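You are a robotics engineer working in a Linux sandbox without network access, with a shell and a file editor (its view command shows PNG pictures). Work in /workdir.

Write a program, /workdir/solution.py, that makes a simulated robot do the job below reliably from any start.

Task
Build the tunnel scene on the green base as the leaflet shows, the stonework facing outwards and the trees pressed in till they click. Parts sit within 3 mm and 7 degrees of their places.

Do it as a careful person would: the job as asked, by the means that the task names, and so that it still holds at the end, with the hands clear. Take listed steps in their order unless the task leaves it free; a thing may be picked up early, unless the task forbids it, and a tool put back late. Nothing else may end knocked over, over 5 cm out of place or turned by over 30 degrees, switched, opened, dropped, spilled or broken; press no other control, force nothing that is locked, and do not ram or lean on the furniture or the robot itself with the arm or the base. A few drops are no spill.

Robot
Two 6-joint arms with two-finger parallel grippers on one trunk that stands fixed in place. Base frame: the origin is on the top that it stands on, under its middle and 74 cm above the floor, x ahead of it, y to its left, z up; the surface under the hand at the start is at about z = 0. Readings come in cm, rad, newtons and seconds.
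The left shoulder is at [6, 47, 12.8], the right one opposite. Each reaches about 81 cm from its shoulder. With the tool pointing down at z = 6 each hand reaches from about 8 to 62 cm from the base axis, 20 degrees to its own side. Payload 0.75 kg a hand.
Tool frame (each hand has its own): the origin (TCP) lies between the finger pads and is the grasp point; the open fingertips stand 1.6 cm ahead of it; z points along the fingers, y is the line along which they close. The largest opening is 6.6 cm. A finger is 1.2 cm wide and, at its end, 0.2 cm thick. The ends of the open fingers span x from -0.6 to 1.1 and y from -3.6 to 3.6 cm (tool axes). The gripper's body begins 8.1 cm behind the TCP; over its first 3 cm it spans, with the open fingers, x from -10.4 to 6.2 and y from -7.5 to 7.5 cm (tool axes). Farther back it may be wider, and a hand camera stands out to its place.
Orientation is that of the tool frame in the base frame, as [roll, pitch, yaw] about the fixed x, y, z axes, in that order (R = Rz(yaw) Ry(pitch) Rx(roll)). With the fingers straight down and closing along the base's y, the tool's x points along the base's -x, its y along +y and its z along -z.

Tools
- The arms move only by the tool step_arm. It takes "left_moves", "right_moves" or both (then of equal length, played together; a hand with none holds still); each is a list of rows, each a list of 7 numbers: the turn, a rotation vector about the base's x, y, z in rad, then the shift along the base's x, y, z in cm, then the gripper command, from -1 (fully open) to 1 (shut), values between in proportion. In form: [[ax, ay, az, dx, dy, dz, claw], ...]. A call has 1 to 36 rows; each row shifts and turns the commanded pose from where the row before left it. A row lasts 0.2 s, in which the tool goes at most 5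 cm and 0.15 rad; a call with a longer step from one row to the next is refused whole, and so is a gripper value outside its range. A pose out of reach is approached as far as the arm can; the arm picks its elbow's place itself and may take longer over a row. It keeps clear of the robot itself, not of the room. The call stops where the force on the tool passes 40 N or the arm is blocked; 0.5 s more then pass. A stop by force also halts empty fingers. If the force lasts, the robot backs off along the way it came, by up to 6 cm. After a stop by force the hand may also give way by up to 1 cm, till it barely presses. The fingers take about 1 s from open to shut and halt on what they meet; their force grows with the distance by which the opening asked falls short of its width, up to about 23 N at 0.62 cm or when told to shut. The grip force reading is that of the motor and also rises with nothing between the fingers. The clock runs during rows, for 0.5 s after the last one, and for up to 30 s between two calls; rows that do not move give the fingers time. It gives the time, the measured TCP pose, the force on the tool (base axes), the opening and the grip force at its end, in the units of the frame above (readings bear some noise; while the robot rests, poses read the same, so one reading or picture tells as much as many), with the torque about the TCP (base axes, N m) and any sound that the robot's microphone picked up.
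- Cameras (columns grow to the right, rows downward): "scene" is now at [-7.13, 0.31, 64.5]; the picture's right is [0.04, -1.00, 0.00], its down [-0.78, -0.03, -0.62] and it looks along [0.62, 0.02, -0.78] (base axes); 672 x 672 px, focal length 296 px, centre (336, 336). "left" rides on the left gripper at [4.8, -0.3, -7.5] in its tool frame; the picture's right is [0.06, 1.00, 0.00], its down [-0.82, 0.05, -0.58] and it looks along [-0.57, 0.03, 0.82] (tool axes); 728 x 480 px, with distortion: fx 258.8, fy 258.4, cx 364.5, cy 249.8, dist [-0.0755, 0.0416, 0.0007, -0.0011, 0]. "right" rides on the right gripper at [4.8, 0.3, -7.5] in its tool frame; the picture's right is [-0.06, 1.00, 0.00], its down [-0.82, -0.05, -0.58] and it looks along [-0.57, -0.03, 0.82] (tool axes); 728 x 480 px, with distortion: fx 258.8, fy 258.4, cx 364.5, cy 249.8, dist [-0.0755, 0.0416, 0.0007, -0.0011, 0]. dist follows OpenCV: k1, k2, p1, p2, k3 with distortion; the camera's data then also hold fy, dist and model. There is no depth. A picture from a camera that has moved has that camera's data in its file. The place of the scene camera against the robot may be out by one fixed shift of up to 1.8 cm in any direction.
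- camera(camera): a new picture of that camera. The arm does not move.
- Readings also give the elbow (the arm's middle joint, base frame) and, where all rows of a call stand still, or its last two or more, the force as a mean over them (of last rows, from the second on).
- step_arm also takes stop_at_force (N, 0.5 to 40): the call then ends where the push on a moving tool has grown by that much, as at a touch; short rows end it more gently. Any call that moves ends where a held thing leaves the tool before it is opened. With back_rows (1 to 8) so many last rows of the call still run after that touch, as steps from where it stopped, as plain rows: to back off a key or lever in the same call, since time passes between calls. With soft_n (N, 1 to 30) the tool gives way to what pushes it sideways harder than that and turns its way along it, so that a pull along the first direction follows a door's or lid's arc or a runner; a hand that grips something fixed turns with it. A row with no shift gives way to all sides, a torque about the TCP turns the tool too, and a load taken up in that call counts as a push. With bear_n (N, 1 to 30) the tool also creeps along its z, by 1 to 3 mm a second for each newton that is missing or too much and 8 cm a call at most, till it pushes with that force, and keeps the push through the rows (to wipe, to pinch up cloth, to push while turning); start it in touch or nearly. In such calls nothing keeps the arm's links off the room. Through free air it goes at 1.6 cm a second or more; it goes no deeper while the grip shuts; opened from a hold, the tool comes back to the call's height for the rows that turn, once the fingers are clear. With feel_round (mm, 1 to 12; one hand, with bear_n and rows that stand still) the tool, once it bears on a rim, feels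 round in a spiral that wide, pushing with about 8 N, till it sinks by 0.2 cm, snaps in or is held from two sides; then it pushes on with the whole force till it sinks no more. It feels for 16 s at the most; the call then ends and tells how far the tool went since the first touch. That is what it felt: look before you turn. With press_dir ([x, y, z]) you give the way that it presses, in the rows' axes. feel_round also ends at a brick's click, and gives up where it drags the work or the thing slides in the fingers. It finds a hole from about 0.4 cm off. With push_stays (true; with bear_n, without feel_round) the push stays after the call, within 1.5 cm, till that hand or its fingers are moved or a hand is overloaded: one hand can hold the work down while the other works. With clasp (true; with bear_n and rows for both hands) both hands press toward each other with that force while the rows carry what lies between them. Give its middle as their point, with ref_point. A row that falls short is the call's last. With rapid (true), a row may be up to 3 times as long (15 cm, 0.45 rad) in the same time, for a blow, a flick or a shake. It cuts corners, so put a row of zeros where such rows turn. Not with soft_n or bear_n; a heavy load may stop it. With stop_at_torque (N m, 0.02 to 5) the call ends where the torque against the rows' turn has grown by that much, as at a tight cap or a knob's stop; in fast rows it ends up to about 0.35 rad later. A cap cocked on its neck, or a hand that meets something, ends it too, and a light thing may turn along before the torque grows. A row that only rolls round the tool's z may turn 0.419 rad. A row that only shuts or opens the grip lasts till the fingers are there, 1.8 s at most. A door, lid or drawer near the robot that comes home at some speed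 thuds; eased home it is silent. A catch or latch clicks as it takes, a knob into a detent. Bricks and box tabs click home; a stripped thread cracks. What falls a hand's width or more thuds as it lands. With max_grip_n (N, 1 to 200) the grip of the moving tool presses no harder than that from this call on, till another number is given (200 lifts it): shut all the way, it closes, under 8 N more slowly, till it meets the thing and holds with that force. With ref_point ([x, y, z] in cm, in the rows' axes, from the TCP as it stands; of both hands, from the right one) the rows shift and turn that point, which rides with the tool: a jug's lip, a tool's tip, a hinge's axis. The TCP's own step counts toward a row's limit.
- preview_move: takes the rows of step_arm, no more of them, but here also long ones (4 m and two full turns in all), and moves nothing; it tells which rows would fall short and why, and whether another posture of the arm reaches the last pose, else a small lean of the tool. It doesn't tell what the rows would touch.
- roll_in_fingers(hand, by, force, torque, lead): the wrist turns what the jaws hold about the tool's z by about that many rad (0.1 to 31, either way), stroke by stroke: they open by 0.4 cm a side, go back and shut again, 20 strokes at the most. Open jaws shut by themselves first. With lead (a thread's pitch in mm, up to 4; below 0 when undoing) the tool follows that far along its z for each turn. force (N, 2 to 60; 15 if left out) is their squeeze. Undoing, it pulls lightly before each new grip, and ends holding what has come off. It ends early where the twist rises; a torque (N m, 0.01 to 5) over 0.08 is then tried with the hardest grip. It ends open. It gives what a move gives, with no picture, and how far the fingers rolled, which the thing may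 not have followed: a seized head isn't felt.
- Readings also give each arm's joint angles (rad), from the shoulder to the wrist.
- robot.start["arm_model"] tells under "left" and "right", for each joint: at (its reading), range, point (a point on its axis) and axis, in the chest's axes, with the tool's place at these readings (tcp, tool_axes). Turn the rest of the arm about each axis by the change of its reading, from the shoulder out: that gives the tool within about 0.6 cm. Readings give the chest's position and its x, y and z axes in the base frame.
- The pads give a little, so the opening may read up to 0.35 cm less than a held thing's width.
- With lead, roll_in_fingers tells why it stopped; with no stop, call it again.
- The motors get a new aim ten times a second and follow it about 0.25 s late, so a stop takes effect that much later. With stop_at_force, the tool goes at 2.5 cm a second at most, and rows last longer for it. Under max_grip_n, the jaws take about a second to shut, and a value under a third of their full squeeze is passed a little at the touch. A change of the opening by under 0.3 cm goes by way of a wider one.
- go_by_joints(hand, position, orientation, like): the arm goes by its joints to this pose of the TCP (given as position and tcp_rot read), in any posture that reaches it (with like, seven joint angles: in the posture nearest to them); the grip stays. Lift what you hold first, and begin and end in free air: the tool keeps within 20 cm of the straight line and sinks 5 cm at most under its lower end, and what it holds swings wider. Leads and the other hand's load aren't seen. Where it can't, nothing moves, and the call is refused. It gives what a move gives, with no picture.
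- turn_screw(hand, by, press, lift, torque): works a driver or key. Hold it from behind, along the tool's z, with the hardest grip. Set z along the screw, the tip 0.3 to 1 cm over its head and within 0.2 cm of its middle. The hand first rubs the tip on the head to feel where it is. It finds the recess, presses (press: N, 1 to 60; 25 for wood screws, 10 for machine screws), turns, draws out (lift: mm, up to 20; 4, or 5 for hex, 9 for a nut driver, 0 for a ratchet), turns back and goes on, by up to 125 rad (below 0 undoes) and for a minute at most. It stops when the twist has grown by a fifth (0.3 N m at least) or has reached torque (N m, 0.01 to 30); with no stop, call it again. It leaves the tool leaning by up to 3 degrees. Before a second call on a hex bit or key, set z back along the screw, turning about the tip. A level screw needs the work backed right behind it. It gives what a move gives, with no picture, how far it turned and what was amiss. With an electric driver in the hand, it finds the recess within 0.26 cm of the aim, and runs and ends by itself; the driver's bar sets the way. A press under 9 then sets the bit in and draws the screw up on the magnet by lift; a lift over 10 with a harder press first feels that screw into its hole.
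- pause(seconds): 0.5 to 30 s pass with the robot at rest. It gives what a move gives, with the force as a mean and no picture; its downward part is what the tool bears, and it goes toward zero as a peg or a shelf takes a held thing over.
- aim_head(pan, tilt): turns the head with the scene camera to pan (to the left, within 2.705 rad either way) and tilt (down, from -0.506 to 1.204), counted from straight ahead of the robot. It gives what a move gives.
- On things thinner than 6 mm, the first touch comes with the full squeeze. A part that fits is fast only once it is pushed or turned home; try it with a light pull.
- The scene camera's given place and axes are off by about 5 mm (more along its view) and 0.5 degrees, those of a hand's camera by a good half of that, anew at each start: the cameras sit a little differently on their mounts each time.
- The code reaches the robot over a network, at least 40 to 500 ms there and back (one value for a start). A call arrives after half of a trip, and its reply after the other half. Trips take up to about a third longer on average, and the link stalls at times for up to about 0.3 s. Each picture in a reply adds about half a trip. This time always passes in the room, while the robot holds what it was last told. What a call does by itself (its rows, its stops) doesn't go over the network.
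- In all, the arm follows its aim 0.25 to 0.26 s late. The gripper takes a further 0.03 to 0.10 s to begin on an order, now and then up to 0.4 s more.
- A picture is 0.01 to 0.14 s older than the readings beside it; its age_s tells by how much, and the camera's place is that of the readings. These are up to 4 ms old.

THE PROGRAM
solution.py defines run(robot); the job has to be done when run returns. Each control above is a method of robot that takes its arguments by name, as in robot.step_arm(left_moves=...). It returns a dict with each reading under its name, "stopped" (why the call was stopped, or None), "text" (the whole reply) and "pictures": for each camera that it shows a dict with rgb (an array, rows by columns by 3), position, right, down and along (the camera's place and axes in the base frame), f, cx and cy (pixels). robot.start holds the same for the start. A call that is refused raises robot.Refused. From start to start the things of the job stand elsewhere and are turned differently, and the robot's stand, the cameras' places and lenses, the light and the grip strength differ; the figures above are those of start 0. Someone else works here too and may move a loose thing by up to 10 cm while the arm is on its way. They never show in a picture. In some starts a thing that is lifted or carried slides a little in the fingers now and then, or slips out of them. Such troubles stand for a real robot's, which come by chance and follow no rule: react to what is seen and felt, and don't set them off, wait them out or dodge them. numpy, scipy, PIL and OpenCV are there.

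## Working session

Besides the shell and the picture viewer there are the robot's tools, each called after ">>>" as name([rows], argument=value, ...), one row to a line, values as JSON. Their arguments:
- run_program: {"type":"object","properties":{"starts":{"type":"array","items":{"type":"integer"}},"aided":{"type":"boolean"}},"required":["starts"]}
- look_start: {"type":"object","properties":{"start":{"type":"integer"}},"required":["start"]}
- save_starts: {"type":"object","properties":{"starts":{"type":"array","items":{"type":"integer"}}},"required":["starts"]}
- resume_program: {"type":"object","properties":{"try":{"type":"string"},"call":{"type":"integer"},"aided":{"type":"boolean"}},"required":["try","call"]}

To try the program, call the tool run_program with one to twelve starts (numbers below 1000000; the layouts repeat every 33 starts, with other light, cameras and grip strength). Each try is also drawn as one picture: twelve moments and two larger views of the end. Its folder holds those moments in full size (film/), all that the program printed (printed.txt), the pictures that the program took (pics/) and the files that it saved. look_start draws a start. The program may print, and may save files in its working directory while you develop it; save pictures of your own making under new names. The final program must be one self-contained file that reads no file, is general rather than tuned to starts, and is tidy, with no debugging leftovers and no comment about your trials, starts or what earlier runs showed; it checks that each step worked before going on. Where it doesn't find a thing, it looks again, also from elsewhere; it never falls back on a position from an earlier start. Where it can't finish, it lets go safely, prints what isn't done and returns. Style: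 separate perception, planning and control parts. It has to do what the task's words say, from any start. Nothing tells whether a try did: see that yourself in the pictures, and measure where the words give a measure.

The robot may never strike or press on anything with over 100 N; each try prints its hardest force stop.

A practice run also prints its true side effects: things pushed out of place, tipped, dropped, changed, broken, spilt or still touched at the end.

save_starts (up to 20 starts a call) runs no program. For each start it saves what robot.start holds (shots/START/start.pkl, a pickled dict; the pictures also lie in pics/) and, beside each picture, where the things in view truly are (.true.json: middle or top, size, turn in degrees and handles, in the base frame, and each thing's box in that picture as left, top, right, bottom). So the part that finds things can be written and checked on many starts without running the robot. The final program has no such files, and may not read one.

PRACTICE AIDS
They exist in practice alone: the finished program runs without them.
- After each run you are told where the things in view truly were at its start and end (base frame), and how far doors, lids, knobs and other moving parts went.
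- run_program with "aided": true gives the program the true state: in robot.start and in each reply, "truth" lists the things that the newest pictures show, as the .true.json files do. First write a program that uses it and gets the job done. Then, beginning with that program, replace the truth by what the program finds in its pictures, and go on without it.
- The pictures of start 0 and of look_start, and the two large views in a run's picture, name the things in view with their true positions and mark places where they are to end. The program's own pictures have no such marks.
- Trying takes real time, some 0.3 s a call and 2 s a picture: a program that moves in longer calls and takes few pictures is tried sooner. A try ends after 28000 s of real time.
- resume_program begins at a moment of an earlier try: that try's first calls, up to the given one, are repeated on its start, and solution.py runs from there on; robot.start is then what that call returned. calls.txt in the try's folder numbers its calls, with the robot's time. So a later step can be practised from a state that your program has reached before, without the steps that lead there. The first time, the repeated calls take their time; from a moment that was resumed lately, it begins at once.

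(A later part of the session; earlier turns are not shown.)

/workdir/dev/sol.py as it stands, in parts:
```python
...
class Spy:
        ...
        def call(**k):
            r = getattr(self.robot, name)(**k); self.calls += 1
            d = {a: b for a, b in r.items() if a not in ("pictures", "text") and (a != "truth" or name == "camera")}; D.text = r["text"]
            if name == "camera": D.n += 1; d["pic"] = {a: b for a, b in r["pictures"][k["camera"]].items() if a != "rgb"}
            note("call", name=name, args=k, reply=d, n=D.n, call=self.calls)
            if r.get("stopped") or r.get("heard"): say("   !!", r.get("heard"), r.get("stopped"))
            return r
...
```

View /workdir/v/a.png

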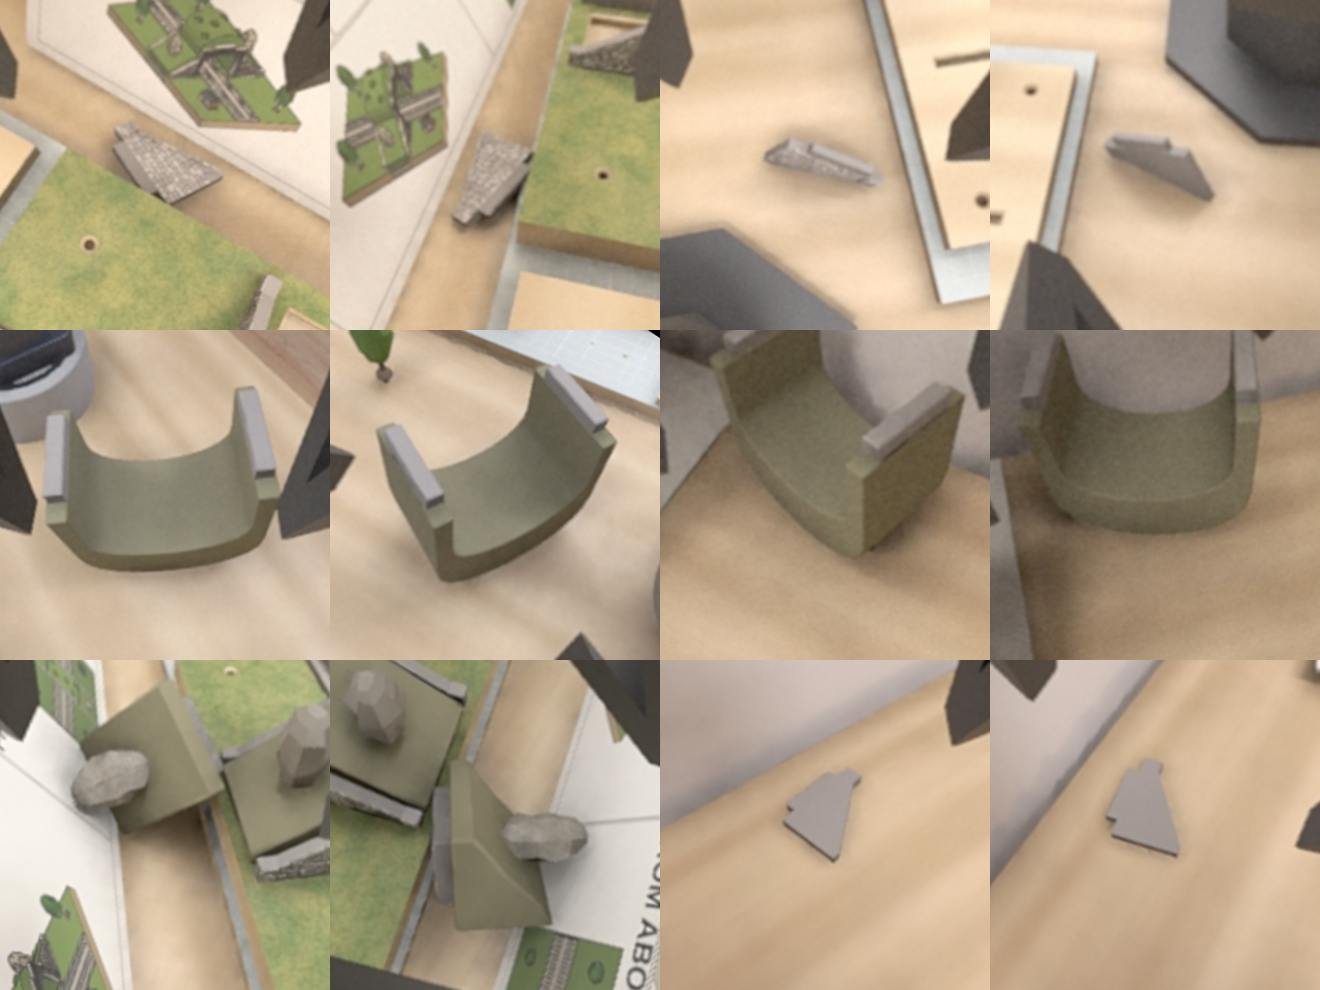

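```bash
cd /workdir/runs && cat > ../dev/ev2.sh <<'E'
#!/bin/sh
# ev2.sh RUN_START t0 t1: compact events
awk -v a=$2 -v b=$3 '$1>=a && $1<=b' /workdir/runs/$(echo $1 | sed 's/_/_start/')/trace.txt | grep -E "plan |SETBACK|found|ABANDON|STRAIGHT" | sed -E "s/array\(//g; s/  */ /g; s/'//g; s/, call.*//; s/ sup .*//; s/(\.[0-9])[0-9]/\1/g; s/\[ /[/g; s/\),/,/g" | cut -c1-125
E
chmod +x ../dev/ev2.sh; for s in 233 240; do echo == $s; t=$(grep INJECTED 026_start$s/trace.txt | tail -1 | awk '{print $1}'); ../dev/ev2.sh 026_$s $t 9999 | head -24; done
```

```text
== 233
 1016 SETBACK INJECTED: the held thing left the tool 
 1042 STRAIGHTEN portal [3.3 -0.0 0.0] [0.1 -0. 0.9] call 537
 1136 found hill [18.6 2.0 6.1] [-2.1 -179.2 -3.3] agr 0.5
 1136 plan hill [0. 0.] (right, 2, from, [18.6, 2.0, 6.1], to, [15.5, -29.0, 1.5 ], tilt 60
 1152 SETBACK the hill has shifted 
 1160 plan hill [0. 0.] (right, 2, from, [18.6, 1.9, 6.5], to, [15.5, -29.0, 1.5 ], tilt 60
 1224 SETBACK the hill is not where it should be 
 1376 found hill [10.4 -22.6 5.6] [-42.7 168.0 34.9 ] agr 0.6
 1376 plan hill [0. 0.] (left, 1, from, [10.4, -22.6, 5.6], to, [-9.5, -29.5, 1.5 ], tilt 38
 1452 SETBACK the hill is not where it should be 
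 1486 found hill [-6.0 -24.4 5. ] [39.4 159.4 49.7] agr 0.6
 1486 plan hill [0. 0.] (left, 0, from, [-6.0, -24.4, 5. ], to, [-9.5, -29.5, 1.5 ], tilt 23
 1551 SETBACK the hill is not where it should be 
 1576 found hill [-6.3 -24.4 4.9] [39.3 157.8 52.4] agr 0.6
 1576 plan hill [0. 0.] (right, 0, from, [-6.3, -24.4, 4.9], to, [15.1, -15. , 2.6], tilt 23
 1658 SETBACK the hill is not where it should be 
 1679 found hill [0.3 -14.8 6.4] [-120.1 114.5 -18.5] agr 0.7
 1679 plan hill [0. 0.] (right, 7, from, [0.3, -14.8, 6.4], to, [-4.9, -21.4, 1.5 ], tilt 45
 1742 SETBACK the hill is not where it should be 
 1765 found hill [-10.4 -30.8 5.4] [-46.3 -172.3 8.0] agr 0.5
 1765 plan hill [0. 0.] (left, 6, from, [-10.4, -30.8, 5.4], to, [-7.5, -21.9, 1.5], tilt 38
 1826 SETBACK the hill is not where it should be 
 1845 found hill [-7.3 -32.8 5.4] [174.7 -0.7 0.2 ] agr 0.6
 1845 plan hill [0. 0.] (left, 7, from, [-7.3, -32.8, 5.4], to, [-4.9, -21.4, 1.5 ], tilt 45
== 240
 1262 SETBACK INJECTED: the held thing left the tool 
 1464 plan hill [0. 0.] None
 1464 SETBACK no way is found to bring a hill to its seat 
 1610 plan hill [0. 0.] None
 1610 SETBACK no way is found to bring a hill to its seat 
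 1803 plan hill [0. 0.] None
 1803 SETBACK no way is found to bring a hill to its seat 
 1974 plan hill [0. 0.] None
 1974 SETBACK no way is found to bring a hill to its seat 
 2144 plan hill [0. 0.] None
 2144 SETBACK no way is found to bring a hill to its seat 
 2346 plan hill [0. 0.] None
 2346 SETBACK no way is found to bring a hill to its seat 
 2511 plan hill [0. 0.] None
 2511 SETBACK no way is found to bring a hill to its seat 
 2666 plan hill [0. 0.] None
 2666 SETBACK no way is found to bring a hill to its seat 
 2840 plan hill [0. 0.] None
 2840 SETBACK no way is found to bring a hill to its seat 
 3007 plan hill [0. 0.] None
 3007 SETBACK no way is found to bring a hill to its seat 
 3180 plan hill [0. 0.] None
 3180 SETBACK no way is found to bring a hill to its seat 
 3356 plan hill [0. 0.] None
```

```bash
cd /workdir/runs && echo == 243; ../dev/ev2.sh 026_243 300 2700 | grep -v "found" | awk '{k=$2 $3 $4 $5 $6 $7; c[k]++; if (c[k]<=3) print}' | head -36;  echo == 238; t=$(grep INJECTED 026_start238/trace.txt | head -1 | awk '{print $1}'); ../dev/ev2.sh 026_238 $t 9999 | head -34
```

```text
== 243
 347 plan portal [3.4 0. ] (left, 0, from, [-24.5, 3.9, -1.0], to, [3.4, -0. , 0.0], tilt 0
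 375 SETBACK INJECTED: the held thing left the tool 
 589 plan portal [3.4 0. ] (left, 0, from, [-24.5, 8.9, -1.0], to, [3.4 , 0.0, 0.0], tilt 0
 862 plan portal [3.4 0. ] (left, 0, from, [3.1, 0.3, 0.1 ], to, [3.4 , 0. , 0.0], tilt 7
 1148 plan portal [-3.4 0. ] None
 1388 plan portal [-3.4 0. ] None
 1553 plan portal [-3.4 0. ] None
 1605 plan portal [-3.4 0. ] (left, 5, from, [8.2, 16.9, 1.1], to, [3., -21., -3.], tilt 23
 1680 plan portal [-3.4 0. ] (left, 5, from, [3.1, -21.0, -3. ], to, [-17. , -23.4, -3. ], tilt 0
 1765 plan portal [-3.4 0. ] (left, 5, from, [-16.8, -23.4, -2.9], to, [-3.4 , -0.0, 0.0], tilt 53
 1811 SETBACK the portal has slipped in the fingers 
 1887 STRAIGHTEN portal [-3.4 -0. 0.0] [0.2 -0. 0.9] call 802
 1947 plan right-hand wall [3.4 7.5] (left, 0, from, [-20.5, -6.1, -1.0], to, [3.4 , 7.5, 0.0], tilt 0
 2036 plan left-hand wall [-3.4 7.5] (left, 0, from, [-28.5, -1.1, -1.0], to, [-3.4, 7.5, 0.0], tilt 8
 2115 plan right-hand wall [-3.4 -7.5] (left, 0, from, [-20.5, -1.1, -1.0], to, [-3.4 , -7.5, 0.0], tilt 7
 2138 SETBACK INJECTED: the held thing left the tool 
 2170 plan right-hand wall [-3.4 -7.5] (left, 1, from, [-7.5, -7.8 , 0.8], to, [-3.4 , -7.6 , 0.0], tilt 0
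 2259 plan left-hand wall [3.4 -7.5] (left, 1, from, [-28.5, -6.2, -1.0], to, [3.4, -7.5, 0.0], tilt 0
 2343 plan hill [0. 0.] (right, 0, from, [20.9, 5. , -1.4 ], to, [4.5, -23. , -2.5], tilt 8
 2412 plan hill [0. 0.] (left, 0, from, [4.4, -22.9 , -2.4], to, [-0. , -0.0, 0.0], tilt 0
 2517 plan slope [0. 7.7] (left, 2, from, [23.1, -5.2 , -1.3], to, [0. , 7.6, 0.0], tilt 23
 2554 SETBACK INJECTED: the held thing left the tool 
== 238
 1006 SETBACK INJECTED: the held thing left the tool 
 1320 plan right-hand wall [-3.4 -7.5] None
 1320 SETBACK no way is found to bring a right-hand wall to its seat 
 1512 plan right-hand wall [-3.4 -7.5] None
 1512 SETBACK no way is found to bring a right-hand wall to its seat 
 1575 found right-hand wall [-22.6 31.0 -3.1] [90.2 6.2 2.3] agr 0.8
 1575 plan right-hand wall [-3.4 -7.5] None
 1575 SETBACK no way is found to bring a right-hand wall to its seat 
 1871 plan right-hand wall [-3.4 -7.5] None
 1871 SETBACK no way is found to bring a right-hand wall to its seat 
 1949 SETBACK stopped in row 10 (left hand): the arm was blocked (hand on something outside); the commanded pose is now the m
 2082 SETBACK stopped in row 14 (right hand): the arm was blocked (hand on something outside); the commanded pose is now the 
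 2188 SETBACK stopped in row 7 (left hand): the arm was blocked (hand on something outside); the commanded pose is now the me
 2322 SETBACK the right arm hasnt got to where it was sent t: 2322.5 left_position: [27.0, 41.0, 26.0] left_tcp_rot: [-3.18, 
 2330 SETBACK the right arm hasnt got to where it was sent t: 2329.9 left_position: [27.0, 41.0, 26.0] left_tcp_rot: [-3.18, 
 2375 found slope [31.5 6.8 -1.3] [-0.1 0.0 -92.8] agr 0.7
 2394 SETBACK the left arm hasnt got to where it was sent t: 2393.9 left_position: [43.5, 3.0, 22.0] left_tcp_rot: [2.26, -0.
 2399 SETBACK the left arm hasnt got to where it was sent t: 2399.1 left_position: [30.4, 44.3, 22.1] left_tcp_rot: [-3.05, 0
 2473 SETBACK the right arm hasnt got to where it was sent t: 2473.2 left_position: [27.1, 41.0, 25.8] left_tcp_rot: [3.1, -0
 2478 SETBACK the right arm hasnt got to where it was sent t: 2477.8 left_position: [27.1, 41.0, 25.9] left_tcp_rot: [3.1, -0
 2491 SETBACK the right arm hasnt got to where it was sent t: 2491.0 left_position: [27.1, 41.0, 25.9] left_tcp_rot: [3.1, -0
 2497 SETBACK the right arm hasnt got to where it was sent t: 2496.8 left_position: [27.1, 41.0, 25.9] left_tcp_rot: [3.1, -0
 2510 SETBACK the right arm hasnt got to where it was sent t: 2509.6 left_position: [27.1, 41.0, 25.9] left_tcp_rot: [3.18, -
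 2515 SETBACK the right arm hasnt got to where it was sent t: 2514.7 left_position: [27.1, 41.0, 25.9] left_tcp_rot: [3.18, -
 2570 found slope [38.8 6.0 -2.4] [-0.3 -0.0 -72.2] agr 0.7
 2588 SETBACK the left arm hasnt got to where it was sent t: 2588.3 left_position: [45.0, 5.1, 20.7] left_tcp_rot: [2.37, -0.
 2593 SETBACK the left arm hasnt got to where it was sent t: 2593.3 left_position: [28.1, 42.4, 21.9] left_tcp_rot: [-3.19, 0
 2606 SETBACK the right arm hasnt got to where it was sent t: 2606.1 left_position: [27.2, 40.9, 25.9] left_tcp_rot: [-3.12, 
 2611 SETBACK the right arm hasnt got to where it was sent t: 2610.9 left_position: [27.2, 40.9, 25.9] left_tcp_rot: [-3.12, 
 2888 SETBACK the right arm hasnt got to where it was sent t: 2888.3 left_position: [26.9, 41.0, 25.7] left_tcp_rot: [-3.1, 0
 2893 SETBACK the right arm hasnt got to where it was sent t: 2893.3 left_position: [26.9, 41.0, 25.7] left_tcp_rot: [-3.1, 0
 2902 SETBACK stopped in row 6 (right hand): the force on the tool passed its limit at 42 N (the readings are from after the 
 2910 SETBACK stopped in row 11 (right hand): the force on the tool passed its limit at 44 N (the readings are from after the
 2919 SETBACK stopped in row 5 (right hand): the force on the tool passed its limit at 40 N (the readings are from after the 
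```

```bash
cd /workdir && ls && wc -l src/*.py && cat dev/mk.sh
```

```text
dev
pics
runs
shots
snap
solution.py
src
start0
v
   258 src/a_geometry.py
   193 src/b_kit.py
   100 src/c_body.py
   305 src/d_perception.py
   490 src/e_parts.py
   381 src/f_planning.py
   244 src/g_control.py
   421 src/h_job.py
  2392 total
#!/bin/sh
# builds dev/sol.py (src + hooks); "mk.sh run [extra.py]" also installs it as solution.py
cd /workdir && cat src/*.py dev/hooks.py > dev/sol.py
[ "$1" = run ] && cat dev/sol.py $2 > solution.py
exit 0
```

```bash
cd /workdir && cat src/b_kit.py
```

```text
# ======================================================================================
# The kit, as the leaflet shows it
# ======================================================================================
# World frame: fixed to the work board, with its origin where the middle of the base's top
# belongs; x runs to the right, y to the back, z up. A seated part has z = 0 on the base's top.

WOOD, MAT, GRASS, STONE, TURF, LEAF, BARK, BRICK, SLATE, CREAM, ROBOT, MOTLEY = range(12)
TABLE_TOP, MAT_TOP, RACK_TOP, BATTEN_TOP = -3.3, -2.2, -1.0, -1.5
TAB, CHAMFER = 0.8, 0.25  # the depth of a slot, and of the funnel at its mouth
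LEAN = 8 * DEG  # how far a portal can tip in its slot
BED_DEPTH, HUT_DEPTH = 0.3, 0.3
HUT_PLACE = (10.5, -6.2)
TREE_HOLES = ((12.0, 7.8), (-11.5, 7.5), (-10.5, -7.0))
SIDES = (1, -1)


def arch(material, outer, inner, axis, half):
    """The convex pieces of an arch whose right half lies between two lines of points."""
    return [(material, prism(np.array([outer[k], outer[k + 1], inner[k + 1], inner[k]]) * (side, 1), axis, half))
            for side in SIDES for k in range(len(outer) - 1)]


def base_shape():
    cuts = [rectangle(0, 0, 14.9, 2.7), rectangle(*HUT_PLACE, 1.7, 1.3), rectangle(0, 0, 15.1, 11)[::-1]]
    cuts += [lathe([(0.43, 0)], hole) for hole in TREE_HOLES]
    for y in SIDES:
        cuts += [rectangle(0, 4.25 * y, 2.2, 0.6), rectangle(0, 7.7 * y, 2.2, 2.0)]
        for x in SIDES:
            cuts += [rectangle(3.4 * x, 4.0 * y, 0.425, 0.8), rectangle(3.4 * x, 7.58 * y, 0.425, 2.0)]
    return Shape([(WOOD, box(15.1, 11, (MAT_TOP, 0)))], [(GRASS, cut) for cut in cuts], spacing=0.4)


def board_shape():
    pieces = [(WOOD, box(33, (-18.6, 11.4), (TABLE_TOP, MAT_TOP))),
              (WOOD, box((-32.25, -17), (-16.1, 11), (MAT_TOP, RACK_TOP)))]
    pieces += [(WOOD, box(0.4, 2.5, (MAT_TOP, BATTEN_TOP)) + (x, -15.9, 0)) for x in (-4.5, 4.5, 19.5, 28.5)]
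    return Shape(pieces, [(MAT, rectangle(0, -3.6, 33, 15, MAT_TOP)[::-1])], spacing=0.8)


def track_shape():
    sleepers = [(STONE, box(7.2, 0.82, (0.66, 0.78)) + (0, 1.27 * side, 0)) for side in SIDES]
    return Shape([(STONE, box(7.25, 2.49, (0, 0.66)))] + sleepers, spacing=0.3)


def portal_shape():
    outer = [(4.65, 0), (4.65, 3.3), (4.65, 6.2), (2.2, 6.2), (0, 6.2)]
    inner = [(3.2, 0), (3.7, 3.3), (3.45, 4.15), (2.2, 4.95), (0, 5.25)]
    tabs = [(STONE, box(0.6, 0.22, (-TAB, 0)) + (4 * side, 0, 0)) for side in SIDES]
    return Shape(arch(STONE, outer, inner, 1, 0.3) + tabs + [(STONE, box(2.2, 0.3, (6.2, 6.8)))])


def wall_shape(high_end):
    pieces = [box((-2.8, -2.05), 0.3, (0, 1.1)), box(1.8, 0.22, (-TAB, 0)),
              prism([(-2.05, 0), (-2.05, 1.1), (2.25, 3.8), (2.8, 3.8), (2.8, 0)], 1, 0.3)]
    return Shape([(STONE, corners * (high_end, 1, 1)) for corners in pieces], spacing=0.2)


def hill_shape():
    outer = [(4.8, 0), (4.8, 4.8), (4.66, 6.0), (4.05, 7.16), (2.95, 8.05), (1.54, 8.6), (0, 8.77)]
    inner = [(3.88, 0), (3.88, 3.3), (3.56, 3.87), (3.07, 4.41), (2.27, 4.89), (1.21, 5.22), (0, 5.34)]
    tabs = [(TURF, box(2, 0.4, (-TAB, 0)) + (0, 4.25 * side, 0)) for side in SIDES]
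    roots = (1.6, -3.6, 7.55), (-1.45, -2.8, 8.1), (0.2, -0.9, 8.67), (-1.2, 2.3, 8.3), (1.4, 3.3, 7.8)
    bushes = [(LEAF, lathe([(0.55, -0.05), (0.3, 0.28)], sides=6) @ turn(-0.2 * y * X).T + (x, y, z))
              for x, y, z in roots]
    return Shape(arch(TURF, outer, inner, 0, 2.88) + tabs + bushes, spacing=0.3)


def slope_shape():
    wedge = prism([(-2.8, 0), (-2.8, 0.76), (1.49, 3.83), (2.8, 4.47), (2.8, 0)], 0, 2.88)
    rock = lathe([(0.67, 2.0), (1.29, 3.4), (1.36, 4.5), (1.0, 5.6), (0.47, 6.25)], sides=10) * (1, 0.8, 1)
    return Shape([(TURF, wedge), (TURF, box(2, 1.8, (-TAB, 0))), (STONE, rock - 0.2 * Y)])


def hut_shape():
    return Shape([(BRICK, box(1.5, 1.1, (0, 1.9))), (SLATE, prism([(-1.2, 1.9), (1.2, 1.9), (0, 2.7)], 0, 1.6)),
                  (BRICK, box((0.92, 1.3), (0.3, 0.68), (2.1, 3.1))),
                  (CREAM, box((-1.15, -0.4), (-1.12, -1.0), (0.05, 1.5)))], spacing=0.15)


def tree_shape():
    crown = [(0.4, 1.35), (0.93, 2.0), (1.25, 2.8), (1.33, 3.8), (1.24, 4.8), (0.92, 5.6), (0.3, 6.2)]
    return Shape([(BARK, lathe([(0.25, -TAB), (0.25, 1.5)], sides=10)), (LEAF, lathe(crown)),
                  (BARK, lathe([(0.67, -0.03), (0.66, 0.1), (0.26, 0.5)], sides=10))], spacing=0.15)


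BASE, BOARD = base_shape(), board_shape()
TABLE = Shape([(WOOD, box(72, (-45, 33), (TABLE_TOP - 10, TABLE_TOP)))], spacing=100)
CABLES = Shape([(MOTLEY, box((-73, -59.5), (-40, 31), (TABLE_TOP, TABLE_TOP + 2)))], spacing=100)
ROOM_WALLS = [Shape([(MOTLEY, box(x, y, (-10, 60)))], spacing=100)
              for x, y in (((-90, -73), 60), ((71.5, 90), 60), (90, (33, 50)))]
LEAFLET = Shape([(MOTLEY, prism([(14.9, TABLE_TOP), (35.8, 21.2), (45, TABLE_TOP)], 0, 23))], spacing=3)


@dataclass(eq=False)
class Grip:
    """A way to hold a part: the point between the pads, the line along which they close and the width there."""
    point: tuple
    axis: np.ndarray
    width: float
    cost: float = 0.0
    beyond: float = 0.25  # how far the fingertips reach past the point
    flat: bool = True  # whether the pads lie on flat faces, which holds the part square to them


@dataclass(eq=False)
class Kind:
    """One sort of part."""
    name: str
    shape: Shape
    seats: list  # its poses on the base, in the order in which they are filled
    depth: float  # how far it sinks into a seat
    way_in: list  # the offsets from a seat, in its own axes, through which it comes down to the seat's mouth
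    grips: list
    rests: list  # those of its axes that may point up when it is put down on a flat place
    perches: list = ()  # its poses in the rack or on the battens
    symmetry: int = 1  # in how many turns about its z it is the same
    pattern: tuple = None  # points on its patterned face, and the way through to the plain face
    clicks: bool = False


def track_kind():
    return Kind("track", track_shape(), [flat_pose(-7.45 * side, 0, -BED_DEPTH) for side in SIDES], BED_DEPTH,
                way_in=[(0, 0, 2.0), (0, 0, BED_DEPTH)],
                grips=[Grip((x, 0, 0.53), Y, 4.98, abs(x)) for x in (0, -1.5, 1.5)],
                rests=[Z], perches=[flat_pose(x, -15.9, BATTEN_TOP) for x in (0, 24)], symmetry=2,
                pattern=(grid(np.arange(-6.5, 6.6, 0.23), np.array([-1.6, -1.2, 1.2, 1.6]), 0.78), -0.78 * Z))


def portal_kind():
    places = [(0, 5.8, 0)] + [(x * side, z, cost) for side in SIDES for x, z, cost in ((1.4, 5.7, 1), (3.6, 5.2, 3))]
    face = [(x, -0.3, z) for x in np.arange(-4, 4.1, 0.25) for z in (5.55, 5.85)]
    face += [(4.15 * side, -0.3, z) for z in np.arange(1, 5.4, 0.2) for side in SIDES]
    return Kind("portal", portal_shape(), [flat_pose(3.4 * side, 0, 0, 90 * DEG * side) for side in SIDES], TAB,
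                way_in=[(0, 0, 2.6), (0, 0, TAB)],
                grips=[Grip((x, 0, z), Y, 0.6, cost) for x, z, cost in places]
                + [Grip((4.15 * side, 0, 3.0), X, 1.0, 5, beyond=0.0, flat=False) for side in SIDES],
                rests=[Y, -Y], perches=[flat_pose(-24.5, y, RACK_TOP, yaw) for y in (3.9, 8.9) for yaw in (0, np.pi)],
                pattern=(np.array(face), 0.6 * Y))


def wall_kind(name, high_end):
    places = (0.5, 1.4, 0), (-0.3, 1.4, 0.1), (-1.05, 1.25, 0.4), (1.5, 2.0, 0.8)
    face = [(x * high_end, -0.3, z) for x in np.arange(-1.6, 2.4, 0.25) for z in np.arange(0.5, 1.7 + 0.6 * x, 0.25)]
    return Kind(name, wall_shape(high_end),
                [flat_pose(-3.4 * high_end * side, 7.58 * side, 0, -90 * DEG * high_end * side) for side in SIDES], TAB,
                way_in=[(-0.9 * high_end, 0, 2.6), (-0.04 * high_end, 0, TAB)],
                grips=[Grip((x * high_end, 0, z), Y, 0.6, cost) for x, z, cost in places]
                + [Grip((0, 0, 0.7), X, 5.6, 5, beyond=0.0)]
                + [Grip((x * high_end, 0, top / 2), Z, top, 7, beyond=0.0) for x, top in ((2.5, 3.8), (-2.5, 1.1))],
                rests=[Y, -Y], pattern=(np.array(face), 0.6 * Y),
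                perches=[flat_pose(x, y, RACK_TOP, yaw)
                         for x, y, yaw in product((-28.5, -20.5), (-6.1, -1.1), (0, np.pi))])


def hill_kind():
    grips = [Grip((0, 0, 7.55), X, 5.76)]
    for side in SIDES:
        grips += [Grip((0, 1.5 * side, 7.55), X, 5.76, 1.5), Grip((0, 3.7 * side, 5.4), X, 5.76, 3),
                  Grip((1.6 * side, 0, 7.05), Z, 3.5, 5, flat=False)]
        grips += [Grip((2.1 * side, y, 1.6), Y, 0.92, 5) for y in (-4.34, 4.34)]
    return Kind("hill", hill_shape(), [flat_pose(0, 0)], TAB, way_in=[(0, 0, 8.6), (0, 0, 6.2), (0, 0, TAB)],
                grips=grips, rests=[Z, X, -X, Y, -Y])


def slope_kind():
    rock = [Grip((0, -0.2, z), turn(yaw * Z) @ X, 2.3, cost + 0.5 * np.sin(yaw), beyond=0.5, flat=False)
            for z, cost in ((4.3, 0), (5.0, 1)) for yaw in np.arange(8) * np.pi / 8]
    return Kind("slope", slope_shape(), [flat_pose(0, 7.7, 0, np.pi), flat_pose(0, -7.7)], TAB,
                way_in=[(0, -1.0, 5.6), (0, -0.7, 3.7), (0, -0.04, TAB)],
                grips=rock + [Grip((0, 0.8, 1.8), X, 5.76, 1)], rests=[Z, X, -X, -Y])


def hut_kind():
    return Kind("hut", hut_shape(), [flat_pose(*HUT_PLACE, -HUT_DEPTH)], HUT_DEPTH,
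                way_in=[(0, 0, 2.0), (0, 0, HUT_DEPTH)],
                grips=[Grip((0, 0, 1.2), X, 3.05), Grip((0, 0, 1.2), Y, 2.3, 1), Grip((0, 0, 1.35), Z, 2.75, 7)],
                rests=[Z, X, -X, Y, -Y])


def tree_kind():
    return Kind("tree", tree_shape(), [flat_pose(*hole) for hole in TREE_HOLES], TAB, way_in=[(0, 0, 2.6), (0, 0, TAB)],
                grips=[Grip((0, 0, 3.8 + z), X, 2.55, 5 * abs(z), beyond=0.9, flat=False) for z in (0, -1, 1)]
                + [Grip((0, 0, -TAB), X, 0.55, 10, beyond=0.45, flat=False)],
                rests=[Y], perches=[flat_pose(x, -14, RACK_TOP) for x in (-30, -24.5, -19)], symmetry=24, clicks=True)


TRACK, PORTAL, HILL, SLOPE, HUT, TREE = track_kind(), portal_kind(), hill_kind(), slope_kind(), hut_kind(), tree_kind()
WALLS = wall_kind("right-hand wall", -1), wall_kind("left-hand wall", 1)
PLATES = (PORTAL, *WALLS)
STEPS = [(kind, kind.seats[k]) for kinds in ((TRACK,), (PORTAL,), WALLS, (HILL,), (SLOPE,), (HUT,), (TREE,))
         for k in range(len(kinds[0].seats)) for kind in kinds]
```

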